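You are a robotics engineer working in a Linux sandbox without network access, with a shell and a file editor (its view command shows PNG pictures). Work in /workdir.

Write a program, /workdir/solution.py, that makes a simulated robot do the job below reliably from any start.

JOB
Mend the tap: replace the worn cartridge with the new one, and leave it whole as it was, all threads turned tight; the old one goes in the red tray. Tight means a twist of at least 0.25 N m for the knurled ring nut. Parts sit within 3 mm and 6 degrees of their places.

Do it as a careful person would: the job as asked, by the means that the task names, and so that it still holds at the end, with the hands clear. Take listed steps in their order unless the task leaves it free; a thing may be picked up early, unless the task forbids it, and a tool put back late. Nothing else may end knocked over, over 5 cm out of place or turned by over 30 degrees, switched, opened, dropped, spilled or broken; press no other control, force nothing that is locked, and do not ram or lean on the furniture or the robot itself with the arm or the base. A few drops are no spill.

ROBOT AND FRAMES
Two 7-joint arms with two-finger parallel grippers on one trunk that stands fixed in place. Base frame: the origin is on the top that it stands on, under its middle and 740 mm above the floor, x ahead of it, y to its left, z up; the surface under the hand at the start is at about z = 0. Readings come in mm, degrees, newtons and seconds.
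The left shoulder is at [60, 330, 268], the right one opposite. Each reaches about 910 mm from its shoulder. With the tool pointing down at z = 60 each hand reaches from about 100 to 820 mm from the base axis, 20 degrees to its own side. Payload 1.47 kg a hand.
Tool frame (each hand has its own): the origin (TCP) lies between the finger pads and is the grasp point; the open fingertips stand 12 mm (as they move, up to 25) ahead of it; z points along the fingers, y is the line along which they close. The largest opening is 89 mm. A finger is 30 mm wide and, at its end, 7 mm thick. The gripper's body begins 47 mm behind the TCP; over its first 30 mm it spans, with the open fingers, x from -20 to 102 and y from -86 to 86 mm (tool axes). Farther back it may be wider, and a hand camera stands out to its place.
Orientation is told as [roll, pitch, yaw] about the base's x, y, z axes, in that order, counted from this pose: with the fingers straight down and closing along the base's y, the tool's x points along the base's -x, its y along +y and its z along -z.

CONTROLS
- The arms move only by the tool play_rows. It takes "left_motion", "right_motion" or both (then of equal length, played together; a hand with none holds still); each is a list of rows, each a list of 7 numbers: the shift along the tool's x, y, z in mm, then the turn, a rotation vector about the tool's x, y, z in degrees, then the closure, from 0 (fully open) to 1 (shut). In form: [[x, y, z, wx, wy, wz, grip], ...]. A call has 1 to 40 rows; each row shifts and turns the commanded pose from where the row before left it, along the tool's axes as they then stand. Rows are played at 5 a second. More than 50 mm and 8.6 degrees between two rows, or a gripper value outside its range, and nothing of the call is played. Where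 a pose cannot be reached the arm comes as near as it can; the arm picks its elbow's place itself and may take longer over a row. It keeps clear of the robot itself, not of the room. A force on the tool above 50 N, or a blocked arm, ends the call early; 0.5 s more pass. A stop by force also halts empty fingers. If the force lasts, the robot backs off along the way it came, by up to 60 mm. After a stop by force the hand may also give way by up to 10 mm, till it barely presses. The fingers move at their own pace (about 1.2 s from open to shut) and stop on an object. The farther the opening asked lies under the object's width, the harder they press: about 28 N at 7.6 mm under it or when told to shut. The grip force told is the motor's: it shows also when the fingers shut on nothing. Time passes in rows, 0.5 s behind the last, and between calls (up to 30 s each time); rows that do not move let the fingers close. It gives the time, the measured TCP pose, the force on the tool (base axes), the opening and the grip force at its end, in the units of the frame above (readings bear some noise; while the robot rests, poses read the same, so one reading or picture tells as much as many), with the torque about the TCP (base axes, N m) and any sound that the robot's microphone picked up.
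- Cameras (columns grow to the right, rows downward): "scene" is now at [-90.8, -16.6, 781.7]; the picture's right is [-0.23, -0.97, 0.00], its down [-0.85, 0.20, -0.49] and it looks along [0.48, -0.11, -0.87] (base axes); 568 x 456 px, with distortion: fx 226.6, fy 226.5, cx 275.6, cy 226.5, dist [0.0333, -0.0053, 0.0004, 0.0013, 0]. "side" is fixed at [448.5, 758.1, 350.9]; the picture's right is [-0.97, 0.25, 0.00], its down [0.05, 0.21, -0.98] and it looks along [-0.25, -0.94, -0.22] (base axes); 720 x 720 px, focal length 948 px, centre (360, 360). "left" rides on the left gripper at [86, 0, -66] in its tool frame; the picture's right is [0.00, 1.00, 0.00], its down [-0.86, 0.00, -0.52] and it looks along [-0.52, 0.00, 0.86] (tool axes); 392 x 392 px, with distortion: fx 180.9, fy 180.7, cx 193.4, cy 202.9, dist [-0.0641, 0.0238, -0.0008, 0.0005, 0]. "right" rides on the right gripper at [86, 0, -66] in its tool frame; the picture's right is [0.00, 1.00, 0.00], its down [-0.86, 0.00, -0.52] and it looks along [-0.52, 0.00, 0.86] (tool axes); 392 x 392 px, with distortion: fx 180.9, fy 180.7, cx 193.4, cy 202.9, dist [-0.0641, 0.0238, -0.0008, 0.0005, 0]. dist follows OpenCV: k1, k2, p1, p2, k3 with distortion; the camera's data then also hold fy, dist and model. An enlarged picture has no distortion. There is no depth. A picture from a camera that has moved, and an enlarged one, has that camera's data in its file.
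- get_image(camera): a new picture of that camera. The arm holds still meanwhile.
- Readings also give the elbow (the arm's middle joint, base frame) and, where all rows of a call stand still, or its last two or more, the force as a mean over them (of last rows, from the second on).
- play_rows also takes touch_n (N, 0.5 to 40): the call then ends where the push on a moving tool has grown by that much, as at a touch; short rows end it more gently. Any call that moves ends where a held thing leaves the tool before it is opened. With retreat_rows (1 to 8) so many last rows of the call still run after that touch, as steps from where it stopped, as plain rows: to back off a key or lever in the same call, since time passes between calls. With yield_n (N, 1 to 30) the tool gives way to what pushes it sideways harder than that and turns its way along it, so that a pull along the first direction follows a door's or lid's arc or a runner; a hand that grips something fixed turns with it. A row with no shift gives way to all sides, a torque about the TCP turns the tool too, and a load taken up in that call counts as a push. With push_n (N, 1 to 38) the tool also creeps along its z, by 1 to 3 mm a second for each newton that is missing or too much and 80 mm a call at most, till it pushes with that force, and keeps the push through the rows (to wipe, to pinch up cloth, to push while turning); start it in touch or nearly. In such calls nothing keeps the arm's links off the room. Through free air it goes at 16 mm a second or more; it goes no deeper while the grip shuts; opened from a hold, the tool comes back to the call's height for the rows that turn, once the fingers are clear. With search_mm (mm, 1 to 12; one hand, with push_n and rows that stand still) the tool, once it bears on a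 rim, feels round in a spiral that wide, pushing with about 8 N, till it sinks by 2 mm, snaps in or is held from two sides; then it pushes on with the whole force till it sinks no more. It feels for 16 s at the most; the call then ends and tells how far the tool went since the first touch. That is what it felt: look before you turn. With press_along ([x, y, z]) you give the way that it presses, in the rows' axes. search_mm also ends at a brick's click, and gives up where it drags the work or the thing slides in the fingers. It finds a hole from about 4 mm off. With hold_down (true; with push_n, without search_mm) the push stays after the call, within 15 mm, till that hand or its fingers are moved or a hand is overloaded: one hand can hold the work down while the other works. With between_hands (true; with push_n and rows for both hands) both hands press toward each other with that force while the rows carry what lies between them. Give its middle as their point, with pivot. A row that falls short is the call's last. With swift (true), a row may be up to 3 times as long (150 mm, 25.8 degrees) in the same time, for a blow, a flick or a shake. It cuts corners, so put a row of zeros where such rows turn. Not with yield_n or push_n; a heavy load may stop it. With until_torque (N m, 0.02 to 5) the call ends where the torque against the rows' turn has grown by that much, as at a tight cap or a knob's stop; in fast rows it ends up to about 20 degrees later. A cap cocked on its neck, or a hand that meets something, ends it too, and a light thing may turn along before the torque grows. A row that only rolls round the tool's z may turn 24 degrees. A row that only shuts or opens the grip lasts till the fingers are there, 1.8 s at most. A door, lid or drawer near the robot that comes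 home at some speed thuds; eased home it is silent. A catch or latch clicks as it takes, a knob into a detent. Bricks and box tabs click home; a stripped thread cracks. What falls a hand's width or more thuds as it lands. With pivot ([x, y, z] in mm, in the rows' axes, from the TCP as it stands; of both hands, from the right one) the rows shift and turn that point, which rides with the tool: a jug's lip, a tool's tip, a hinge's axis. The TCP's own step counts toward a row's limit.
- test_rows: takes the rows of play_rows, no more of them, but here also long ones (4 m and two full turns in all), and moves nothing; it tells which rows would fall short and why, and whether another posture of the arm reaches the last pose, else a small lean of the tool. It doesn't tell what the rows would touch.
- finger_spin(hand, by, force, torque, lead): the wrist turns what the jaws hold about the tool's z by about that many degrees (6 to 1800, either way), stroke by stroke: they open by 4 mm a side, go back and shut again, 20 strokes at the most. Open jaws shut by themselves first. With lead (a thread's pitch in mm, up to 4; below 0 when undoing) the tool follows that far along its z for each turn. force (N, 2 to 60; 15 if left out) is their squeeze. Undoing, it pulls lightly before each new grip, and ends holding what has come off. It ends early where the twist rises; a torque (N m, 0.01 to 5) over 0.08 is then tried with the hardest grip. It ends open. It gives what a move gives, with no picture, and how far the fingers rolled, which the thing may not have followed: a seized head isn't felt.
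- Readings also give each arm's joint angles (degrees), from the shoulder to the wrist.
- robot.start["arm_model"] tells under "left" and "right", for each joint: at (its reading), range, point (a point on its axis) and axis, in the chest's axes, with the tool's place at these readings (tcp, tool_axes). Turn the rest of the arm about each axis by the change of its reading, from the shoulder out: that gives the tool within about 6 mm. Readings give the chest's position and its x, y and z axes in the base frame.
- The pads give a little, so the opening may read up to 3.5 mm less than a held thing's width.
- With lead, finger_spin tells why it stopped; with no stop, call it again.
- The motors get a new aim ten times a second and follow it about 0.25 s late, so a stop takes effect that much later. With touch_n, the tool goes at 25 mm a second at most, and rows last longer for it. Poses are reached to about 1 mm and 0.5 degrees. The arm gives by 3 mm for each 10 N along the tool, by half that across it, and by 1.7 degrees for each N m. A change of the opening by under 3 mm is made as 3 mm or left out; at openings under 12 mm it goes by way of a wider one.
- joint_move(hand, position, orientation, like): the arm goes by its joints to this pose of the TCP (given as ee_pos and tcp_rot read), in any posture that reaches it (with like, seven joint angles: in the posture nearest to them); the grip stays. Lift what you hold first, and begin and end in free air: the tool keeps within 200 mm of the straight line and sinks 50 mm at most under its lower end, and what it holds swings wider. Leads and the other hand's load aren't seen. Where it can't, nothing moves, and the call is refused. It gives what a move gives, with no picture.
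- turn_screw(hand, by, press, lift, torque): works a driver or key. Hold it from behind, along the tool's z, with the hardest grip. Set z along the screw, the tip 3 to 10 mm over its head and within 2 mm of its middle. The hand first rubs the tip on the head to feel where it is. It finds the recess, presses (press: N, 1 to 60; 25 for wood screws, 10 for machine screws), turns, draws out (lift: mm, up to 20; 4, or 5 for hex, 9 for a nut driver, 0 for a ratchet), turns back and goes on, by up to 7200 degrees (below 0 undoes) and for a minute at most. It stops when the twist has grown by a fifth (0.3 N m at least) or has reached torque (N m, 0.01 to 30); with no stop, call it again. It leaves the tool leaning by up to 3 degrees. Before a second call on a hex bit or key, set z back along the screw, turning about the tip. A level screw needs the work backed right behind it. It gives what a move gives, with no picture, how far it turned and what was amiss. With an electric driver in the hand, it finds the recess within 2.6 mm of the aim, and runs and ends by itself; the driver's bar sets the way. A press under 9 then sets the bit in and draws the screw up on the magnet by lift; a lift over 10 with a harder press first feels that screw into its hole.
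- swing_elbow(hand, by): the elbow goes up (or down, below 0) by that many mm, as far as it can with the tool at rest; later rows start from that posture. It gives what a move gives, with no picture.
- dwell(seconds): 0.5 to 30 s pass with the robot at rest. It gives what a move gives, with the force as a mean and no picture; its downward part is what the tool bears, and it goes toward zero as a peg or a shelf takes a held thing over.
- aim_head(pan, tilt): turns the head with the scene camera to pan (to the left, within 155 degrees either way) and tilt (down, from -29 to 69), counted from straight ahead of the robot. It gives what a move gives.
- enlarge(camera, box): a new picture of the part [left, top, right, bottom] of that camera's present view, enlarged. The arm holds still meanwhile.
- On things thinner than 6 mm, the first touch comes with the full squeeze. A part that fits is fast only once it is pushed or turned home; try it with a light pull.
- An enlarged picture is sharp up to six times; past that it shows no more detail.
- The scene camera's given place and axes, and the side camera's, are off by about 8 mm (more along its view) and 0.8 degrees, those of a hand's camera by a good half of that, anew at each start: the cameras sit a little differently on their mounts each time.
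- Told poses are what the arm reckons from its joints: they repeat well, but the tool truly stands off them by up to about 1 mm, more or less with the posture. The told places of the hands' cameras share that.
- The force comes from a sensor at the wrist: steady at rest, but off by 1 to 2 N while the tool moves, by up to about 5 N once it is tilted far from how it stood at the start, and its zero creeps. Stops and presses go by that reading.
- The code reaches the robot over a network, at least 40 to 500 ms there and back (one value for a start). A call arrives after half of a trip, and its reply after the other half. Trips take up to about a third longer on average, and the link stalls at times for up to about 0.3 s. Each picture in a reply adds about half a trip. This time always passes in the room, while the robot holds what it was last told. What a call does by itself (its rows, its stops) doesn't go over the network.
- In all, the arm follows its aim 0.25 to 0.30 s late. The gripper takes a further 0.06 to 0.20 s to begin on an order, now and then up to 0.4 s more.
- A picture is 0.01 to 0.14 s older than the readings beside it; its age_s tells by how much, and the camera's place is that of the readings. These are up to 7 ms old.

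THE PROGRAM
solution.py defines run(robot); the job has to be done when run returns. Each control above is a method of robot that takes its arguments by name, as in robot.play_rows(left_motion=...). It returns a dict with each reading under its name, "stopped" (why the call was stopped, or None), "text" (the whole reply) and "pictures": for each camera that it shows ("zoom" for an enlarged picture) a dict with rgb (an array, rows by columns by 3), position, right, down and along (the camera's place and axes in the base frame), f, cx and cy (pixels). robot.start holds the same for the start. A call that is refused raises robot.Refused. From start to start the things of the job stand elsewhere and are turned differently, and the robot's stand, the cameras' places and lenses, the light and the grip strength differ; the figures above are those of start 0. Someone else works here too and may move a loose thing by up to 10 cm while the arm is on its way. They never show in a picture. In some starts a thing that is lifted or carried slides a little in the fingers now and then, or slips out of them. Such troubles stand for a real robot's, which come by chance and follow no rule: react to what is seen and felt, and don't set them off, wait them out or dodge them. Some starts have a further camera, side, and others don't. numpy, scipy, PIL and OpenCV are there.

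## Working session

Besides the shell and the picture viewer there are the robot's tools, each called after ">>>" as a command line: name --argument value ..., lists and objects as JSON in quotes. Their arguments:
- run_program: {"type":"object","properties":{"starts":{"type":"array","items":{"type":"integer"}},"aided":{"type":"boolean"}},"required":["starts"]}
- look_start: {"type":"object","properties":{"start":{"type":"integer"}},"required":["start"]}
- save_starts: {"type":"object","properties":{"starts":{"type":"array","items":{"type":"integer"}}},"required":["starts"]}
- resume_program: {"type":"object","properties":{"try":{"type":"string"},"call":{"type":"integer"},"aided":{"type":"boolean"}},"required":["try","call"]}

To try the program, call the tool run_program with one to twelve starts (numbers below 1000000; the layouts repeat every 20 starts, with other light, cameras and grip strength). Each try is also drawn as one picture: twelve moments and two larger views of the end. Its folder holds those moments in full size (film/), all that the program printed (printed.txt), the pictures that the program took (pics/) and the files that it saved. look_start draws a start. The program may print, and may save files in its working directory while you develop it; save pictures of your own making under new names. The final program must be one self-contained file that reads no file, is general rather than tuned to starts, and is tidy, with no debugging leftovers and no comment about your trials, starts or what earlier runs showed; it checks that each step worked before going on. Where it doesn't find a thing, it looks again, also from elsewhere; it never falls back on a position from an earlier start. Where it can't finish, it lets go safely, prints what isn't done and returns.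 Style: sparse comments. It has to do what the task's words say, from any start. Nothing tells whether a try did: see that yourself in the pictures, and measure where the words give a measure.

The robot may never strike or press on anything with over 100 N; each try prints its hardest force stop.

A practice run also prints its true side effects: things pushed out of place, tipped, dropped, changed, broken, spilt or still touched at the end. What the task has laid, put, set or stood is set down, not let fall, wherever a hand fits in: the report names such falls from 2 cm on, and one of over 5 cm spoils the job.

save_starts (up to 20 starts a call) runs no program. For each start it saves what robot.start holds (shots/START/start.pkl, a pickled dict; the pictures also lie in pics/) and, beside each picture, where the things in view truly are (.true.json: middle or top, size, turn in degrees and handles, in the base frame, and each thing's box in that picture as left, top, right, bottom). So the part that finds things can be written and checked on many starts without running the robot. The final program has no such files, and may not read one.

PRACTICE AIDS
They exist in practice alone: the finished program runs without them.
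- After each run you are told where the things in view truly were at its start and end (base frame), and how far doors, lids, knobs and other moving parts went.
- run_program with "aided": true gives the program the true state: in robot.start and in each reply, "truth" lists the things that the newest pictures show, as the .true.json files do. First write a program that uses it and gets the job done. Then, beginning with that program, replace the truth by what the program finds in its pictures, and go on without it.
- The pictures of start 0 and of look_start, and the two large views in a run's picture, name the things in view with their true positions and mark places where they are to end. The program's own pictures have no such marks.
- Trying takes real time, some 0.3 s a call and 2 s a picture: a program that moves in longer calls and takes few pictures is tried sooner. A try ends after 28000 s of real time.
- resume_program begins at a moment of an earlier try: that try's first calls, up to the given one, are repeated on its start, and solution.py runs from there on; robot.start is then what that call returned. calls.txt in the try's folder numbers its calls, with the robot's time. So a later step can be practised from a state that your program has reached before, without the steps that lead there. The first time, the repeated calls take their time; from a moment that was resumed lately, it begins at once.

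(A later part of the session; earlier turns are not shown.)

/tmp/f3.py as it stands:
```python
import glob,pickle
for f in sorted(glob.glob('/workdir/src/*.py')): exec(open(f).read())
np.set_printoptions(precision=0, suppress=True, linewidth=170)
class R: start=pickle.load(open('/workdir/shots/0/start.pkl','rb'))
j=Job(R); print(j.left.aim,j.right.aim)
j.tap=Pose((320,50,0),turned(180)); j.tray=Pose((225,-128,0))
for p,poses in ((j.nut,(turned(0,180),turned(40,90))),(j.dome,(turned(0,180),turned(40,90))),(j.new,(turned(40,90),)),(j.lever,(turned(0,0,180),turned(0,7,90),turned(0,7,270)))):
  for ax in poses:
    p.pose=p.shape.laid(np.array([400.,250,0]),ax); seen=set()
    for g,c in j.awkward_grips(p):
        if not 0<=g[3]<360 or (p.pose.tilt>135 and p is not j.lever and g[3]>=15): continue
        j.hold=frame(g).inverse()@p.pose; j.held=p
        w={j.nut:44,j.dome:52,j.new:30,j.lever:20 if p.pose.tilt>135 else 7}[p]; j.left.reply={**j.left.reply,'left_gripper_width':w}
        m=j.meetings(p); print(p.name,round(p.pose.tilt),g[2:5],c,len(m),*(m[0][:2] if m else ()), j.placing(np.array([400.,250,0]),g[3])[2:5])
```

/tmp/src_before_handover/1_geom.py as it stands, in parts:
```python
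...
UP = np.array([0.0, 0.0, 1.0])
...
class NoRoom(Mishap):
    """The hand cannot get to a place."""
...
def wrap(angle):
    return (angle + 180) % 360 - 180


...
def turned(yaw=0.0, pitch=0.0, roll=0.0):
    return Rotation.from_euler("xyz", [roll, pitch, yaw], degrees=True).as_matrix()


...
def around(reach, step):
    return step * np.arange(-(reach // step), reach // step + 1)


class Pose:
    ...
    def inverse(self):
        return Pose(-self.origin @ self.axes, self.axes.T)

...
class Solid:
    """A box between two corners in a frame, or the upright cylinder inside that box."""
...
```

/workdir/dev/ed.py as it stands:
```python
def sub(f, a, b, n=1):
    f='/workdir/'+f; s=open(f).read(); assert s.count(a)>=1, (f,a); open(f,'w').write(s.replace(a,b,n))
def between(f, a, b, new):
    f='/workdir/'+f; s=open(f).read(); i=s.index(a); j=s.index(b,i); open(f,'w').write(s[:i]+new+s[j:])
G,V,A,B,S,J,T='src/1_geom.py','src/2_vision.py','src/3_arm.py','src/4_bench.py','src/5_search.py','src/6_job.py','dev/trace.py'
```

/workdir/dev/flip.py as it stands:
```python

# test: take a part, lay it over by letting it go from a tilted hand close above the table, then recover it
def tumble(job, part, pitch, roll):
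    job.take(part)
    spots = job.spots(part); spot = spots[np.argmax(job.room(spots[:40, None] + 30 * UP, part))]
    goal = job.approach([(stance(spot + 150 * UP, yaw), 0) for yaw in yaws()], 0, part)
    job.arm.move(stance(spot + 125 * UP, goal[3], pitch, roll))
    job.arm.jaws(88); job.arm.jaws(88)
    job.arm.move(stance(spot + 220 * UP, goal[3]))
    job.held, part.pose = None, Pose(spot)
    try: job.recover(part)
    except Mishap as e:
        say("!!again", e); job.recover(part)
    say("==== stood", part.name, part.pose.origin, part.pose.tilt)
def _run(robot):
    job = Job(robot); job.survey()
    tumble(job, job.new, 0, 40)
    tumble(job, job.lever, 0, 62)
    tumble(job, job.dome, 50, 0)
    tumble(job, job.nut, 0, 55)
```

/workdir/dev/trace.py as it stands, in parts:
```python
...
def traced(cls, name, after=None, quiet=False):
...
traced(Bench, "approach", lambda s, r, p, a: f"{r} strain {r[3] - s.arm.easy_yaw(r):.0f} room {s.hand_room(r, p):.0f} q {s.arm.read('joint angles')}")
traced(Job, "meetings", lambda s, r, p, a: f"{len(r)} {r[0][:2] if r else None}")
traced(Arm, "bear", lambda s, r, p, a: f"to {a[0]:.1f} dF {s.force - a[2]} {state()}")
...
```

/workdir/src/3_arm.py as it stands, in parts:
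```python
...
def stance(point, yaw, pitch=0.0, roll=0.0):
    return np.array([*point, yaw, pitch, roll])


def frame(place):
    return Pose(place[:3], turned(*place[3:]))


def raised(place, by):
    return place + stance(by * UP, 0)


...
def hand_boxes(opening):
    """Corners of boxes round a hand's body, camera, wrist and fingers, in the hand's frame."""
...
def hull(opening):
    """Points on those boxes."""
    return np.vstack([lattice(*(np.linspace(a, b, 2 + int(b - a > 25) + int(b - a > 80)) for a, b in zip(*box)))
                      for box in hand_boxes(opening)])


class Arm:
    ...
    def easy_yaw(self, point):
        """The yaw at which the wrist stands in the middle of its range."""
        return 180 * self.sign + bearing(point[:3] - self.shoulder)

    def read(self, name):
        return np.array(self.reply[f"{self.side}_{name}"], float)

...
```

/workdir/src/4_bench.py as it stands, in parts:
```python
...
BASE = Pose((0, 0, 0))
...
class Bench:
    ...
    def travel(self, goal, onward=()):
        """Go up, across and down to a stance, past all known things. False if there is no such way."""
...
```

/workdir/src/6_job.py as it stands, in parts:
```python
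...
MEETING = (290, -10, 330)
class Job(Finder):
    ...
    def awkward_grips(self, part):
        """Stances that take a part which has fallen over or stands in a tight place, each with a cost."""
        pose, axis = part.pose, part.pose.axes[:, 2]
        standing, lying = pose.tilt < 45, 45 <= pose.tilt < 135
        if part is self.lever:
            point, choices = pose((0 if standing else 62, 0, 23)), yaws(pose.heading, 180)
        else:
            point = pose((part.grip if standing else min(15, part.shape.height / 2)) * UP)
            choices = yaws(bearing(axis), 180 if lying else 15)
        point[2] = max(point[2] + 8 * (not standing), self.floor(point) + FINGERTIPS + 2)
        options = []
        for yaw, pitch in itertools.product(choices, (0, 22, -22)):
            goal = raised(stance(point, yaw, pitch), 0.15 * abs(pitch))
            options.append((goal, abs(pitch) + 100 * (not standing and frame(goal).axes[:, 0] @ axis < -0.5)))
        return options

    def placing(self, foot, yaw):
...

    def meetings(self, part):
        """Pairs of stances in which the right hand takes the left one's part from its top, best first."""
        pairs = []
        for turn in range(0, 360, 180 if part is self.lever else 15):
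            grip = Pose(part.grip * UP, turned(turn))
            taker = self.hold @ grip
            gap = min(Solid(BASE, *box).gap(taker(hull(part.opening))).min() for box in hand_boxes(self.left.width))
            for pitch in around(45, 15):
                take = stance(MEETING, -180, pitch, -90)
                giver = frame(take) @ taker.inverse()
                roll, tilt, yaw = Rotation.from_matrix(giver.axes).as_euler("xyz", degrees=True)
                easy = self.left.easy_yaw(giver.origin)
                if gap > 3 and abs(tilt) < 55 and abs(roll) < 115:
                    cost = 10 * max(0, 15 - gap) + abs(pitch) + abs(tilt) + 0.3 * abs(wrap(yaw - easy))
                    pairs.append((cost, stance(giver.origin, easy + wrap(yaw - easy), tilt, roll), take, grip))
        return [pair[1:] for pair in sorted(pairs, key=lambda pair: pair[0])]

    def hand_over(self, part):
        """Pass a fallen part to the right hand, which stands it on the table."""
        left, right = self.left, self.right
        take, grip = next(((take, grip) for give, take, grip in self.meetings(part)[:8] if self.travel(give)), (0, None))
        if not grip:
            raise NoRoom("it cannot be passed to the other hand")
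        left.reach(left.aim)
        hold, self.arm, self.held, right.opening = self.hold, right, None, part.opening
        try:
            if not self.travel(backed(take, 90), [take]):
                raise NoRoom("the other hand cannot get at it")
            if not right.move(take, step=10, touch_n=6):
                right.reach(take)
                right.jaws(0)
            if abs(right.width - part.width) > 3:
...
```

```bash
cd /workdir && python3 - <<'E'
exec(open('/workdir/dev/ed.py').read())
sub(J,'''        options = []
        for yaw, pitch in itertools.product(choices, (0, 22, -22)):
            goal = raised(stance(point, yaw, pitch), 0.15 * abs(pitch))
            options.append((goal, abs(pitch) + 100 * (not standing and frame(goal).axes[:, 0] @ axis < -0.5)))
        return options
''','''        goals = [stance(point + 0.15 * abs(pitch) * UP, yaw, pitch) for yaw in choices for pitch in (0, 22, -22)]
        return [(goal, abs(goal[4])) for goal in goals if not lying or self.meetings(part, frame(goal).inverse() @ pose)]
''')
between(J,'    def meetings(','    def hand_over(','''    def meetings(self, part, hold):
        """Stances of both hands in which the right one takes a part so held from its top, best first."""
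        pairs = []
        for turn in range(0, 360, 180 if part is self.lever else 15):
            grip = Pose(part.grip * UP, turned(turn))
            taker = hold @ grip
            gap = min(Solid(BASE, *box).gap(taker(hull(part.opening))).min() for box in hand_boxes(part.width))
            for pitch in around(45, 15):
                take = stance(MEETING, -180, pitch, -90)
                giver = frame(take) @ taker.inverse()
                if gap > 3 and abs(giver.axes[2, 0]) < 0.82 and giver.tilt < 115:
                    roll, tilt, yaw = Rotation.from_matrix(giver.axes).as_euler("xyz", degrees=True)
                    easy = self.left.easy_yaw(giver.origin)
                    cost = 10 * max(0, 15 - gap) + abs(pitch) + abs(tilt) + 0.3 * abs(wrap(yaw - easy))
                    pairs.append((cost, stance(giver.origin, easy + wrap(yaw - easy), tilt, roll), take, grip))
        return [pair[1:] for pair in sorted(pairs, key=lambda pair: pair[0])]

''')
sub(J,'''        take, grip = next(((take, grip) for give, take, grip in self.meetings(part)[:8] if self.travel(give)), (0, None))
        if not grip:
            raise NoRoom("it cannot be passed to the other hand")
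''','''        for give, take, grip in self.meetings(part, self.hold)[:8]:
            if self.travel(give):
                break
        else:
            raise NoRoom("it cannot be passed to the other hand")
''')
s=open('/workdir/'+T).read()
i=s.index('traced(Job, "meetings"'); j=s.index('\n',i); s=s[:i]+'traced(Bench, "stow", lambda s, r, p, a: f"{a[0].side} {a[0].measured} q {a[0].read(\'joint angles\')} left {s.left.measured} q {s.left.read(\'joint angles\')} right {s.right.measured} q {s.right.read(\'joint angles\')} w {s.right.width}")'+s[j:]
open('/workdir/'+T,'w').write(s)
E
sed -i 's/j.meetings(p);/j.meetings(p,j.hold);/' /tmp/f3.py; python3 /tmp/f3.py | grep " 90 " | cut -c1-110; ./mk dev/trace.py dev/flip.py
```

```text
ring nut 90 [ 34.  40. -22.] 22.0 7 [290.   5. 341. 270. -22.   0.] [ 290  -10  330 -180    0  -90] [ 33.  40.
ring nut 90 [ 34. 220.  22.] 22.0 7 [290.   5. 341.  90.  22.  -0.] [ 290  -10  330 -180    0  -90] [ 34. 220.
dome 90 [ 37.  40. -22.] 22.0 7 [290.   1. 341. 270. -22.   0.] [ 290  -10  330 -180    0  -90] [ 37.  40. -22
dome 90 [ 37. 220.  22.] 22.0 7 [290.   1. 341.  90.  22.  -0.] [ 290  -10  330 -180    0  -90] [ 37. 220.  22
new cartridge 90 [27. 40.  0.] 0.0 105 [302.  42. 330. 270.  -0. -90.] [ 290  -10  330 -180    0  -90] [27. 40
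new cartridge 90 [30. 40. 22.] 22.0 105 [305.  42. 330. 248.  -0. -90.] [ 290  -10  330 -180    0  -90] [30. 4
new cartridge 90 [ 30.  40. -22.] 22.0 105 [290.  42. 345. 270. -22.   0.] [ 290  -10  330 -180    0  -90] [ 3
new cartridge 90 [ 27. 220.   0.] 0.0 43 [278.  42. 330.  90.   0. -90.] [ 290  -10  330 -180    0  -90] [ 27.
new cartridge 90 [ 30. 220.  22.] 22.0 105 [290.  42. 345.  90.  22.  -0.] [ 290  -10  330 -180    0  -90] [ 3
lever 90 [30.  0. 22.] 22.0 6 [236. -10. 362. 180.   0.   0.] [ 290  -10  330 -180  -15  -90] [38.  0. 15.]
lever 90 [ 27. 180.   0.] 0.0 7 [230. -10. 344.   0.   7.  -0.] [ 290  -10  330 -180    0  -90] [ 35. 180.   7
lever 90 [ 30. 180. -22.] 22.0 6 [230. -10. 347.   0. -15.  -0.] [ 290  -10  330 -180    0  -90] [ 38. 180. -1
```

>>> run_program --starts '[0,1,12]' --aided true

```text
start 0: the program ran to its end; ended at 56 s after 59 calls; force stops 0; side effects: tp lever is still touched; picture: runs/021_start0/film.png
truly, at the start (base frame, mm): new cartridge middle [206.0, 86.0, 39.0], turned -69.0 degrees; chrome dome middle [320.0, 50.0, 122.0], turned -90.0 degrees; mixer lever middle [286.0, 50.0, 158.0], turned -90.0 degrees; worn cartridge middle [318.0, 50.0, 121.0], turned -90.0 degrees; scrap top [225.0, -128.0, 4.0], turned 38.0 degrees; leaflet middle [570.0, 41.0, 133.0], turned -90.0 degrees; red tray middle [225.0, -128.0, 13.0], turned 38.0 degrees
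truly, at the end (base frame, mm): new cartridge middle [206.0, 86.0, 39.0], turned -69.0 degrees; chrome dome middle [320.0, 50.0, 122.0], turned -90.0 degrees; mixer lever middle [286.0, 50.0, 158.0], turned -90.0 degrees; worn cartridge middle [318.0, 50.0, 121.0], turned -90.0 degrees; scrap top [225.0, -128.0, 4.0], turned 38.0 degrees; red tray middle [225.0, -128.0, 13.0], turned 38.0 degrees; leaflet middle [570.0, 41.0, 133.0], turned -90.0 degrees

start 1: the program ran to its end; ended at 448 s after 569 calls; force stops 2, the hardest at 78 N; side effects: none; picture: runs/021_start1/film.png
truly, at the start (base frame, mm): new cartridge middle [393.0, 35.0, 39.0], turned 47.0 degrees; chrome dome middle [220.0, 150.0, 122.0], turned -90.0 degrees; mixer lever middle [186.0, 150.0, 158.0], turned -90.0 degrees; worn cartridge middle [218.0, 150.0, 121.0], turned -90.0 degrees; scrap top [271.0, -191.0, 4.0], turned -107.0 degrees; leaflet middle [462.0, 320.0, 133.0], turned -106.0 degrees; red tray middle [271.0, -191.0, 13.0], turned -107.0 degrees
truly, at the end (base frame, mm): new cartridge middle [422.0, -11.0, 17.0], turned 123.0 degrees; chrome dome middle [220.0, 150.0, 122.0], turned -90.0 degrees; mixer lever middle [186.0, 150.0, 158.0], turned -90.0 degrees; worn cartridge middle [218.0, 150.0, 121.0], turned -90.0 degrees; scrap top [271.0, -191.0, 4.0], turned -107.0 degrees; leaflet middle [462.0, 320.0, 133.0], turned -106.0 degrees; red tray middle [271.0, -191.0, 13.0], turned -107.0 degrees

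start 12: the program ran to its end; ended at 628 s after 881 calls; force stops 1, the hardest at 66 N; side effects: tp cartridge is still touched; picture: runs/021_start12/film.png
truly, at the start (base frame, mm): new cartridge middle [191.0, -41.0, 39.0], turned 149.0 degrees; chrome dome middle [170.0, 100.0, 122.0], turned -90.0 degrees; mixer lever middle [136.0, 100.0, 158.0], turned -90.0 degrees; scrap top [142.0, -165.0, 4.0], turned -109.0 degrees; leaflet middle [386.0, 137.0, 133.0], turned -72.0 degrees; red tray middle [142.0, -165.0, 13.0], turned -109.0 degrees; contact glue tube middle [490.0, 610.0, 75.0], turned -99.0 degrees
truly, at the end (base frame, mm): new cartridge middle [470.0, -421.0, 301.0], turned 20.0 degrees; chrome dome middle [170.0, 100.0, 122.0], turned -90.0 degrees; mixer lever middle [136.0, 100.0, 158.0], turned -90.0 degrees; scrap top [142.0, -165.0, 4.0], turned -109.0 degrees; leaflet middle [386.0, 137.0, 133.0], turned -72.0 degrees
```

```bash
cd /workdir && wc -l src/*.py dev/*.py && cat mk && cat src/1_geom.py src/3_arm.py
```

```text
   167 src/1_geom.py
   153 src/2_vision.py
   181 src/3_arm.py
   208 src/4_bench.py
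    85 src/5_search.py
   424 src/6_job.py
   157 dev/a1.py
   182 dev/a2.py
   185 dev/a3.py
    41 dev/calib.py
    20 dev/e1.py
    30 dev/e2.py
    14 dev/e3.py
    16 dev/e4.py
    27 dev/e5.py
    23 dev/e6.py
    18 dev/e7.py
    31 dev/e8.py
    17 dev/e9.py
     5 dev/ed.py
    23 dev/feas.py
    20 dev/flip.py
    70 dev/lib.py
    18 dev/off.py
    20 dev/tools.py
    89 dev/trace.py
    39 dev/world.py
  2263 total
#!/bin/sh
cd /workdir; cat src/*.py "$@" > solution.py; python3 -c "import ast;ast.parse(open('solution.py').read())"
"""Replace a mixer tap's cartridge with the left arm and its hand camera. Units: mm, degrees, N."""
import functools
import itertools
import math

import cv2
import numpy as np
from scipy import ndimage
from scipy.optimize import least_squares, minimize
from scipy.spatial.transform import Rotation

UP = np.array([0.0, 0.0, 1.0])
FLAT = np.array([1.0, 1.0, 0.0])


class Mishap(Exception):
    """A step went wrong and may be tried again."""


class NoRoom(Mishap):
    """The hand cannot get to a place."""


class GiveUp(Exception):
    """The job cannot be finished."""


# Geometry

def unit(angle):
    angle = np.radians(angle)
    return np.stack([np.cos(angle), np.sin(angle), 0 * angle], -1)


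def bearing(vector):
    return math.degrees(math.atan2(vector[1], vector[0]))


def wrap(angle):
    return (angle + 180) % 360 - 180


def span(vector):
    return np.linalg.norm(np.asarray(vector)[..., :2], axis=-1)


def turned(yaw=0.0, pitch=0.0, roll=0.0):
    return Rotation.from_euler("xyz", [roll, pitch, yaw], degrees=True).as_matrix()


def lattice(xs, ys, zs):
    return np.stack(np.meshgrid(xs, ys, zs, indexing="ij"), -1).reshape(-1, 3).astype(float)


def around(reach, step):
    return step * np.arange(-(reach // step), reach // step + 1)


class Pose:
    def __init__(self, origin, axes=np.eye(3)):
        self.origin, self.axes = np.array(origin, float), axes

    def __call__(self, points):
        return self.origin + np.asarray(points) @ self.axes.T

    def __matmul__(self, other):
        return Pose(self(other.origin), self.axes @ other.axes)

    def inverse(self):
        return Pose(-self.origin @ self.axes, self.axes.T)

    @property
    def heading(self):
        return bearing(self.axes[:, 0])

    @property
    def tilt(self):
        return math.degrees(math.acos(np.clip(self.axes[2, 2], -1, 1)))


class Solid:
    """A box between two corners in a frame, or the upright cylinder inside that box."""

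    def __init__(self, pose, low, high, cylinder=False):
        self.pose, self.back, self.cylinder = pose, pose.inverse(), cylinder
        self.low, self.high = np.array(low, float), np.array(high, float)

    @classmethod
    def post(cls, pose, radius, height):
        return cls(pose, (-radius, -radius, 0), (radius, radius, height), True)

    def gap(self, points):
        local = self.back(points)
        out = np.maximum(self.low - local, local - self.high)
        if self.cylinder:
            out = np.stack([span(local) - self.high[0], out[..., 2]], -1)
        return np.linalg.norm(np.maximum(out, 0), axis=-1) + np.minimum(out.max(-1), 0)

    def corners(self):
        if self.cylinder:
            ring = self.high[0] * unit(np.arange(0, 360, 30))
            return self.pose(np.vstack([ring, ring + self.high[2] * UP]))
        return self.pose(lattice(*zip(self.low, self.high)))


class Shape:
    """A turned part: its (radius, height) profile, plus a handle along x and painted dots."""

    def __init__(self, profile, handle=None, dots=()):
        self.profile, self.dots = np.array(profile, float), dots
        self.radius, self.height = self.profile.max(0)
        self.handle = Solid(Pose((0, 0, 0)), *handle) if handle else None
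        section = cv2.fillPoly(np.zeros((400, 160), np.uint8), [np.int32(4 * self.profile + [0, 8])], 1)
        self.section = cv2.erode(section, np.ones((5, 5), np.uint8)) > 0

    def solids(self, pose):
        solids = [Solid.post(pose, self.radius, self.height)]
        return solids + ([Solid(pose, self.handle.low, self.handle.high)] if self.handle else [])

    def corners(self, pose):
        return np.vstack([solid.corners() for solid in self.solids(pose)])

    def laid(self, point, axes):
        """The pose in which the part, so turned, rests with its middle over a point."""
        lowest = self.corners(Pose((0, 0, 0), axes))[:, 2].min()
        return Pose(point - self.height / 2 * axes[:, 2] * FLAT - lowest * UP, axes)

    def middle(self, pose):
        return pose(self.height / 2 * UP)

    def contains(self, points):
        rows = np.clip(4 * points[..., 2] + 8, 0, 399).astype(int)
        inside = self.section[rows, np.clip(4 * span(points), 0, 159).astype(int)]
        return inside | (self.handle.gap(points) < -0.5) if self.handle else inside

    def outline(self, eye):
        """Points on the edges that an eye sees, and the edges' directions, in the part's frame."""
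        points, directions, lines = [], [], []
        rings = [(0, r, h) for r, h in self.profile if r > 0] + list(self.dots)
        for side, radius, height in rings:
            angles = np.linspace(0, 360, max(14, int(2.5 * radius)), endpoint=False)
            points.append(radius * unit(angles) + [0, side, height])
            directions.append(unit(angles + 90))
        for (r0, h0), (r1, h1) in zip(self.profile, self.profile[1:]):
            if h0 - h1 > 5 and abs(r0 - r1) < 1 and span(eye) > r0 > 0:
                for sign in (-1, 1):
                    rim = r0 * unit(bearing(eye) + sign * math.degrees(math.acos(r0 / span(eye))))
                    lines.append((rim + h0 * UP, rim + h1 * UP))
        if self.handle:
            lines += [(a, b) for a, b in itertools.combinations(self.handle.corners(), 2)
                      if np.count_nonzero(a - b) == 1 and max(a[0], b[0]) > 2 * self.radius]
        for a, b in lines:
            length = np.linalg.norm(b - a)
            points.append(np.linspace(a, b, int(length / 3) + 3)[1:-1])
            directions.append(np.tile((b - a) / length, (len(points[-1]), 1)))
        points, directions = np.vstack(points), np.vstack(directions)
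        rays = (eye - points) / np.linalg.norm(eye - points, axis=1, keepdims=True)
        seen = ~self.contains(points + rays * np.geomspace(1, 90, 40)[:, None, None]).any(0)
        return points[seen], directions[seen]


LEVER = Shape([(0, 27), (18.9, 27), (21.1, 22.3), (21.1, 15.4), (20.9, 0), (0, 0)],
              handle=((18, -10, 19), (88, 10, 26.5)), dots=((4, 2.8, 27), (-4, 2.8, 27)))
DOME = Shape([(11.9, 32.9), (22.4, 30.5), (26.1, 23.8), (25.7, 0), (23.5, 0), (23.5, 23), (21, 29)])
NUT = Shape([(12.5, 17.8), (22.2, 17.6), (22.2, 0), (19, 0), (19, 15), (11.7, 16.4)])
CARTRIDGE = Shape([(0, 77.8), (4.2, 77.8), (5.1, 76.5), (5.1, 55.6), (10, 55.6), (11.1, 54), (11.1, 40),
                   (14.9, 40), (14.9, 1.6), (0, 0)])


# Arms. A stance is a hand's place with its yaw, pitch and roll; the yaw counts whole turns of the wrist.
# A hand's frame is its tool frame turned upright, so that its camera stands out along -x.

TOOL = np.diag([-1.0, 1.0, -1.0])
SHOULDER = np.array([60.0, 330.0, 0.0])
EYE = np.array([-86.0, 0.0, 66.0])
WIDEST = 88.8
FINGERTIPS = 25


def stance(point, yaw, pitch=0.0, roll=0.0):
    return np.array([*point, yaw, pitch, roll])


def frame(place):
    return Pose(place[:3], turned(*place[3:]))


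def raised(place, by):
    return place + stance(by * UP, 0)


def backed(place, by):
    return stance(frame(place)(by * UP), *place[3:])


def carried(place, old, new):
    """A stance moved along with a thing that went from an old pose to a new one."""
    change = new @ old.inverse()
    return stance(change(place[:3]), place[3] + change.heading, place[4])


def yaws(first=0.0, step=15):
    return first + np.arange(-360, 450, step)


def hand_boxes(opening):
    """Corners of boxes round a hand's body, camera, wrist and fingers, in the hand's frame."""
    boxes = [((-20, -45, 47), (20, 45, 77)), ((-38, -50, 77), (38, 50, 200)), ((-104, -20, 47), (-70, 20, 100)),
             ((-50, -50, 200), (50, 50, 250))]
    for out, low, high in ((12, -24, 2), (24, 2, 42), (42, 42, 77)):
        boxes += [((-15, y, low), (15, y + out, high)) for y in (opening / 2, -opening / 2 - out)]
    return boxes


@functools.lru_cache
def hull(opening):
    """Points on those boxes."""
    return np.vstack([lattice(*(np.linspace(a, b, 2 + int(b - a > 25) + int(b - a > 80)) for a, b in zip(*box)))
                      for box in hand_boxes(opening)])


class Arm:
    def __init__(self, robot, side):
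        self.robot, self.side, self.reply = robot, side, robot.start
        self.sign = 1 if side == "left" else -1
        self.shoulder = SHOULDER * [1, self.sign, 1]
        self.opening, self.sounds = min(self.width, WIDEST), ""
        self.error, self.green, self.lens = np.zeros(6), None, None
        self.aim = stance(self.position, self.easy_yaw(self.position) + self.sign * self.read("joint angles")[6])
        self.aim = self.measured

    def easy_yaw(self, point):
        """The yaw at which the wrist stands in the middle of its range."""
        return 180 * self.sign + bearing(point[:3] - self.shoulder)

    def read(self, name):
        return np.array(self.reply[f"{self.side}_{name}"], float)

    @property
    def position(self):
        return self.read("ee_pos")

    @property
    def force(self):
        return self.read("contact_force")

    @property
    def width(self):
        return float(self.read("gripper_width"))

    @property
    def measured(self):
        roll, pitch, yaw = self.read("tcp_rot")
        return np.array([*self.position, self.aim[3] + wrap(yaw - self.aim[3]), pitch, roll])

    @property
    def hand(self):
        return frame(self.measured)

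    def call(self, control, **arguments):
        reply = getattr(self.robot, control)(**arguments)
        self.reply = {**self.reply, **reply}
        self.sounds += reply["text"].partition("heard:")[2].split("\n")[0]
        return reply

    def rows(self, start, goal, step, turn):
        change = goal - start
        count = math.ceil(max(np.linalg.norm(change[:3]) / step, np.abs(change[3:]).sum() / turn, 1))
        frames = [frame(place) for place in np.linspace(start, goal, count + 1)]
        moves = [before.inverse() @ after for before, after in zip(frames, frames[1:])]
        return [[*TOOL @ move.origin, *TOOL @ Rotation.from_matrix(move.axes).as_rotvec(degrees=True),
                 1 - self.opening / WIDEST] for move in moves]

    def can_follow(self, places):
        legs = zip([self.aim, *places], places)
        rows = [row for start, goal in legs for row in self.rows(start, goal, 120, 45)]
        return "fall short" not in self.robot.test_rows(**{f"{self.side}_motion": rows})["text"]

    def move(self, goal, step=35, turn=8, hold=0, **guard):
        """Go straight to a stance. True if the guard, a touch or a twist, ended the move."""
        rows = self.rows(self.aim, goal, step, turn) + self.rows(goal, goal, step, turn) * hold
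        for first in range(0, len(rows), 40):
            reply = self.call("play_rows", **{f"{self.side}_motion": rows[first:first + 40]}, **guard)
            self.aim = self.aim + (goal - self.aim) * min(1, 40 / (len(rows) - first))
            if reply["stopped"]:
                self.aim = self.measured
                if guard and "asked" in reply["stopped"]:
                    return True
                if "left the tool" in reply["stopped"] and self.opening > 0:
                    return self.move(goal, step, turn, hold, **guard)
                raise Mishap(reply["stopped"])
        return False

    def reach(self, goal, within=0.5, **pace):
        """Go to a stance in free air, and correct by the readings."""
        self.move(goal, hold=1, **pace)
        for _ in range(2):
            if np.abs(self.measured - goal).max() < within:
                return
            self.aim = self.measured
            self.move(goal, hold=1, **pace)
        if np.abs(self.measured - goal).max() > within + 2:
            self.aim = self.measured
            raise Mishap("the arm fell short")

    def rest(self, rows=1):
        self.move(self.aim, hold=rows - 1)

    def jaws(self, opening):
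        self.opening = min(opening, WIDEST)
        self.rest(3)

    def bear(self, height, limit, zero):
        """Push or pull toward a height in small steps, giving way sideways, up to a force or a sound."""
        way, heard = np.sign(height - self.position[2]), self.sounds
        for _ in range(45):
            force = self.force - zero
            if way * (height - self.position[2]) < 0.3 or abs(force[2]) > limit or self.sounds != heard:
                return
            self.move(self.aim + stance(0.1 * force * FLAT + 2 * way * UP, 0), hold=2)

    def relax(self):
        self.move(self.measured, hold=1)

    def raise_elbow(self):
        """Bring the elbow back over the line from shoulder to wrist when it has drifted sideways."""
        if abs((self.read("elbow") - self.shoulder) @ unit(self.easy_yaw(self.hand(250 * UP)) + 90)) > 70:
            self.call("swing_elbow", hand=self.side, by=150)

    def view(self, picture):
        return View(picture, self.error, self.green)

    def look(self):
        picture = self.call("get_image", camera=self.side)["pictures"][self.side]
        self.lens = picture, self.hand
        if self.green is None:
            self.green = np.median(View(picture, self.error, 0).tint()[:220], (0, 1))
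        return self.view(picture)

    def zoom(self, centre, half):
        """An enlarged view of so many mm round a point."""
        picture, hand = self.lens
        view, point = self.view(picture), hand(self.hand.inverse()(centre))
        size = min(picture["rgb"].shape[:2])
        half = int(np.clip(half * view.scale(point), 20, size // 2))
        x, y = (int(np.clip(value, half, size - half)) for value in view.project(point))
        reply = self.call("enlarge", camera=self.side, box=[x - half, y - half, x + half, y + half])
        return self.view(reply["pictures"]["zoom"])
```

```bash
cd /workdir && cat src/4_bench.py src/5_search.py
```

```text
# The bench

CEILING = 330
CRUISE = 100
OUTLOOKS = ((300, 100, 20), (230, -20, 0), (260, -60, 200), (330, 220, 200), (420, -20, 110), (400, 250, 60))
BOARD = (("wood", 2, -56, 56, 65), ("wood", -1.5, -80, 80, 90))
TRAY = (("red", 2, -66, 66, 51), ("red", -1.7, -86, 86, 71))
LEAFLET = (("paper", 1, 0, 30, 210), ("table", 1, -30, -4, 240), ("table", -3, 0, 30, 210), ("table", 2, 0, 30, 250))
BLUE_BODY = (("blue", 1, -12, 12, 12),)
BOARD_TOP, TRAY_FLOOR = 15, 4
BASE = Pose((0, 0, 0))
ROBOT = (Solid.post(Pose(SHOULDER), 66, 340), Solid.post(Pose(SHOULDER * [1, -1, 1]), 66, 340),
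         Solid.post(BASE, 54, 45), Solid(BASE, (-80, -28, 0), (80, 28, 110)), Solid(BASE, (-95, -25, 0), (15, 25, 800)))


class Part:
    """seat: height of its foot on the tap. grip: height of the TCP over its foot. width: what the jaws then read.

    facing: for a part that must point along the spout, its best heading in the hand.
    tips: the opening with which the fingertips press on its top.
    """

    def __init__(self, name, shape, seat, grip, width, facing=None, tips=4):
        self.name, self.shape, self.seat, self.grip, self.width = name, shape, seat, grip, width
        self.facing, self.tips, self.opening, self.pose = facing, tips, width + 19, None


class Bench:
    """What is known of the work place, and how the left hand gets about in it and looks at it."""

    def __init__(self, robot):
        self.arm = self.left = Arm(robot, "left")
        self.right = Arm(robot, "right")
        self.lever = Part("lever", LEVER, 144, 23, 41.6, facing=0, tips=12)
        self.dome = Part("dome", DOME, 105, 26, 51.3, tips=26)
        self.nut = Part("ring nut", NUT, 108, 24, 44.4)
        self.worn = Part("worn cartridge", CARTRIDGE, 82, 67, 21.7)
        self.new = Part("new cartridge", CARTRIDGE, 82, 67, 21.7, facing=165)
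        self.parts = (self.lever, self.dome, self.nut, self.worn, self.new)
        self.tap = self.tray = self.leaflet = self.held = self.hold = None
        self.walls = []

    def seat(self, part):
        return self.tap @ Pose(part.seat * UP)

    def on_tap(self, point):
        return span(point[:3] - self.tap.origin) < 8

    def floor(self, points):
        """Height of the surface under points: the board, the tray or the table."""
        on_board = (np.abs(self.tap.inverse()(points))[..., :2] < (57, 66)).all(-1)
        in_tray = (np.abs(self.tray.inverse()(points))[..., :2] < (62, 47)).all(-1)
        return BOARD_TOP * on_board + TRAY_FLOOR * in_tray

    def solids(self, part=None, tap=True):
        """All known things but the part; without tap, not the tap and what is on it either."""
        solids = [*ROBOT, *self.walls] + ([self.leaflet] if self.leaflet else [])
        if self.tray:
            solids += [Solid(self.tray @ Pose((0, 0, 0), turned(side)), (x - 6, -y - 5, 0), (x + 6, y + 5, 25))
                       for side, x, y in ((0, 64, 50), (90, 49, 65), (180, 64, 50), (270, 49, 65))]
        if self.tap and tap:
            solids += [Solid(self.tap, (-57, -66, 0), (57, 66, 10)), Solid(self.tap, (-12, -86, 0), (12, 86, 10)),
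                       Solid.post(self.tap, 26, 117), Solid(self.tap, (0, -12, 40), (124, 12, 82))]
        for other in self.parts:
            if other.pose and other not in (part, self.held) and (tap or not self.on_tap(other.pose.origin)):
                solids += other.shape.solids(other.pose)
        return solids

    def room(self, points, part=None, tap=True):
        """The least gap between known things and each row of points."""
        return np.min([solid.gap(points).min(-1) for solid in self.solids(part, tap)], 0)

    def hand_room(self, place, part):
        return self.room(frame(place)(hull(part.opening)), part, tap=not self.on_tap(place))

    def travel(self, goal, onward=()):
        """Go up, across and down to a stance, past all known things. False if there is no such way."""
        arm, start, ways = self.arm, self.arm.aim, []
        body = hull(round(max(arm.opening, arm.width)))
        if self.held:
            body = np.vstack([body, self.held.shape.corners(self.hold)])
        heights = np.linspace(max(start[2], goal[2]), max(start[2], CEILING), 16)
        for middle in ((start + goal) / 2, np.r_[start[:3], goal[3:]], np.r_[goal[:3], start[3:]]):
            path = np.vstack([np.linspace(start, middle, 8), np.linspace(middle, goal, 8)])
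            swept = np.vstack([frame(raised(place, -place[2]))(body) for place in path])
            for height in heights:
                high = height + swept[:, 2].min() > (CRUISE if span(goal - start) > 25 else 20)
                if high and self.room(swept + height * UP) > 10:
                    ways.append([raised(place, height - place[2]) for place in (start, middle, goal)])
                    break
        for rise, middle, over in sorted(ways, key=lambda way: way[0][2] // 40):
            if arm.can_follow([rise, middle, over, goal, *onward]):
                straight = np.allclose(middle, (rise + over) / 2)
                for place in [rise, over] if straight else [rise, middle, over]:
                    if np.abs(place - arm.aim).max() > 1:
                        arm.move(place, step=self.pace)
                arm.raise_elbow()
                arm.reach(goal, within=1.5, step=self.pace)
                return True
        return False

    @property
    def pace(self):
        return 15 if self.held else 35

    def approach(self, options, lift, part):
        """Travel to a height over the best of some (stance, cost) options that has room and is in reach."""
        options = [(goal, cost) for goal, cost in options if abs(goal[3] - self.arm.easy_yaw(goal)) < 165]
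        ranked = []
        for goal, cost in options:
            strain, room = abs(goal[3] - self.arm.easy_yaw(goal)), self.hand_room(goal, part)
            if room > 3:
                ranked.append((cost + 3 * max(0, 25 - room) + 0.05 * strain + max(0, strain - 130), goal))
        for _, goal in sorted(ranked, key=lambda item: item[0])[:25]:
            if self.travel(raised(goal, lift), [goal]):
                return goal
        raise NoRoom("the hand has no room")

    def sight(self, part, guess, reach, free="xy", view=None):
        """The part's pose near a guess as the camera sees it now, or None."""
        view = view or self.arm.zoom(part.shape.middle(guess), 45 + reach[0] / 2)
        turns, free = ((-8, 0, 8), free + "c") if part is self.lever else ((0,), free)
        pose, score = fit([view], part.shape, [Pose(guess.origin, turned(t) @ guess.axes) for t in turns], reach, free)
        return pose if score > 0.3 else None

    def sweep(self):
        """Wide views of the bench, one more each time."""
        views = []
        for x, y, yaw in OUTLOOKS:
            if self.travel(stance((x, y, CEILING), yaw)):
                views.append(self.arm.look())
                yield views

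    def stow(self, arm):
        """Put an empty hand out of the other one's way."""
        active, self.arm = self.arm, arm
        side = np.clip(self.walls[1].high[1] + 180, -420, -260)
        home = stance((290, 400, CEILING), 180) if arm is self.left else stance((470, side, CEILING), -40)
        try:
            if not self.travel(home):
                raise NoRoom(f"the {arm.side} hand cannot make way")
        finally:
            self.arm = active

    def survey(self):
        """Find the tap, the leaflet, the tray and the new cartridge."""
        self.right.opening = 0
        self.right.move(raised(self.right.aim, CEILING - self.right.aim[2]))
        if self.right.aim[1] > -60:
            self.right.move(stance((470, -60, CEILING), -15))
        self.right.move(stance((470, -260, CEILING), -40))
        self.left.move(raised(self.left.aim, CEILING - self.left.aim[2]))
        for views in self.sweep():
            if len(views) >= 3 and self.lay_out(views):
                break
        if not (self.tap and self.tray):
            raise GiveUp("the tap or the tray was not found")
        self.stow(self.right)
        self.calibrate()
        self.lay_out([self.arm.view(view.picture) for view in views], tap=self.tap)
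        for part in (self.lever, self.dome, self.nut, self.worn):
            part.pose = self.seat(part)

    def lay_out(self, views, tap=None):
        plan = Plan(views, 0)
        foot = plan.match(LEAFLET, range(-45, 46, 3), Solid(BASE, (200, -250, -1), (700, 550, 50)), 1.5)
        if foot:
            self.leaflet = Solid(foot @ Pose((-10, 0, 0), turned(pitch=27)), (0, -225, -100), (200, 225, 305))
        table = plan.layer("table")
        far, right = plan.XS[table.sum(1) > 25].max(), plan.YS[table.sum(0) > 25].min()
        self.walls = [Solid(BASE, (far - 10, -2000, 0), (2000, 2000, 2000)),
                      Solid(BASE, (-2000, -2000, 0), (2000, right + 10, 2000))]
        region = Solid(BASE, (-40, right, -1), (far - 60, 500, 50))
        self.tap = tap or Plan(views, BOARD_TOP, self.leaflet).match(BOARD, range(150, 211, 6), region, 0.6)
        self.tray = Plan(views, 14, self.leaflet).match(TRAY, range(0, 180, 10), region, 0.6) or self.tray
        self.new.pose = Plan(views, 22, self.leaflet).match(BLUE_BODY, [0], region, 0.3) or self.new.pose
        return self.leaflet and self.tap and self.tray and self.new.pose

    def calibrate(self):
        """Find the tap's axis and the camera's mounting error from the lever, seen from all round."""
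        def misfit(values):
            seat = Pose((*values[6:8], self.lever.seat), turned(values[8]))
            misses = [values[:3] / 5, values[3:6] / 0.6]
            for picture, seen in sightings:
                camera = View(picture, values[:6], 0).camera
                pose = camera @ seen
                miss = (pose(top) - seat(top)) @ camera.axes
                ray = seen(top) / np.linalg.norm(seen(top))
                misses += [np.cross(miss, ray) / 0.3, [miss @ ray / 2, wrap(pose.heading - seat.heading) / 0.8]]
            return np.concatenate(misses)

        top, sightings, easy = self.lever.shape.height * UP, [], self.arm.easy_yaw(self.tap.origin)
        values = np.r_[self.arm.error, self.tap.origin[:2], self.tap.heading]
        for height, turn in ((285, 110), (210, 110), (210, 40), (210, -40), (210, -110), (285, -110), (250, 0)):
            self.lever.pose = self.seat(self.lever)
            if not self.travel(stance(self.tap(height * UP), easy + turn)):
                continue
            reach = (6, 6, 6) if sightings else (25, 25, 10)
            view = self.arm.zoom(self.lever.pose(top / 2), 45 + reach[0])
            pose = self.sight(self.lever, self.lever.pose, reach, "xyz", view)
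            if pose:
                sightings.append((view.picture, view.camera.inverse() @ pose))
                values = least_squares(misfit, values, loss="soft_l1").x
                self.arm.error, self.tap = values[:6], Pose((*values[6:8], 0), turned(values[8]))
        if len(sightings) < 4:
            raise GiveUp("the tap's lever was not seen well enough")


# Finding a part that has fallen or has been moved

class Finder(Bench):

    def overlook(self, point, part, not_from=None):
        """Go to where the camera has a clear view of a place on the bench."""
        options = []
        for height, yaw in itertools.product((200, 290), self.arm.easy_yaw(point) + around(150, 30)):
            goal = stance(point * FLAT + height * UP, yaw)
            room = self.room(np.linspace(frame(goal)(EYE), point * FLAT + 45 * UP, 30), part)
            alike = not_from is not None and abs(wrap(yaw - not_from)) < 80
            options.append((goal, 0.1 * height + 4 * max(0, 30 - room) + 80 * alike))
        return self.approach(options, 0, part)

    def resting(self, shape, point):
        """The poses in which a part can lie at a point."""
        headings, point = range(0, 360, 15), point * FLAT + self.floor(point) * UP
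        if shape.handle:
            return [shape.laid(point - 25 * unit(heading), turned(heading, droop, roll))
                    for heading in headings for droop, roll in ((0, 0), (7, 90), (0, 180), (7, 270))]
        return [shape.laid(point, axes) for axes in (turned(), turned(0, 180), *(turned(h, 90) for h in headings))]

    def identify(self, point, part):
        """The part's pose if it is what lies near a point, judged from two sides; otherwise None."""
        def match(shape):
            return fit(views, shape, self.resting(shape, point), (30, 30, 0), "xyc")

        views = [self.arm.zoom(point + 15 * UP, 85)]
        self.overlook(point, part, not_from=self.arm.aim[3])
        views.append(self.arm.zoom(point + 15 * UP, 85))
        pose, score = match(part.shape)
        if score < 0.45 or any(match(shape)[1] > score for shape in {LEVER, DOME, NUT} - {part.shape}):
            return None
        body = pose(lattice(around(10, 5), around(10, 5), range(4, 40, 4)))[None]
        blue = np.mean([view.sample(view.colour("blue"), body) for view in views]) > 0.15
        return pose if part.shape is not CARTRIDGE or blue == (part is self.new) else None

    def left_on_tap(self, part):
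        """Whether the part sits on or over its seat."""
        seat = self.seat(part)
        self.approach([(stance(self.tap(230 * UP), yaw), 0) for yaw in yaws()], 0, part)
        guesses = [seat @ Pose(9 * UP, turned(turn)) for turn in (range(0, 360, 15) if part is self.lever else [0])]
        view = self.arm.zoom(part.shape.middle(guesses[0]), 70)
        pose, score = fit([view], part.shape, guesses, (0, 0, 21), "zc" if part is self.lever else "z")
        if score > 0.35 and pose.origin[2] > part.seat - 3:
            part.pose = pose
        return part.pose is not None

    def search(self, part):
        """Look for a part wherever the bench has not yet been seen bare, nearest to its last place first."""
        hint, part.pose = part.shape.middle(part.pose or self.tap), None
        if span(hint - self.tap.origin) < 70 and self.left_on_tap(part):
            return
        cells = Plan([], 0).points
        floor = self.floor(cells)
        cells = cells + floor[..., None] * UP
        distance = span(cells - SHOULDER)
        unclear = (distance > 170) & (distance < 690) & (cells[..., 0] > 40)
        unclear &= self.room((cells * FLAT + 12 * UP)[..., None, :], part) > 0
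        point = hint
        for _ in range(30):
            try:
                self.overlook(point, part)
                view = self.arm.look()
                for colour, height in (("table", 0), ("wood", BOARD_TOP), ("red", TRAY_FLOOR)):
                    bare = ndimage.binary_erosion(view.colour(colour), iterations=2)
                    unclear &= (view.sample(bare, cells) < 0.5) | (floor != height)
                near = ndimage.binary_opening(unclear, np.ones((3, 3))) & (span(cells - point) < 40)
                if near.sum() > 25:
                    point = cells[near].mean(0)
                    part.pose = self.identify(point, part)
                    if part.pose:
                        return
            except NoRoom:
                pass
            unclear &= span(cells - point) > 25
            solid, wide = (ndimage.uniform_filter(np.float32(unclear), size) for size in (6, 30))
            cost = np.where(solid > 0.7, span(cells - hint) + 400 * wide, np.inf)
            if np.isinf(cost.min()):
                break
            point = cells.reshape(-1, 3)[cost.argmin()]
        if not self.left_on_tap(part):
            raise GiveUp(f"the {part.name} was not found")
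```

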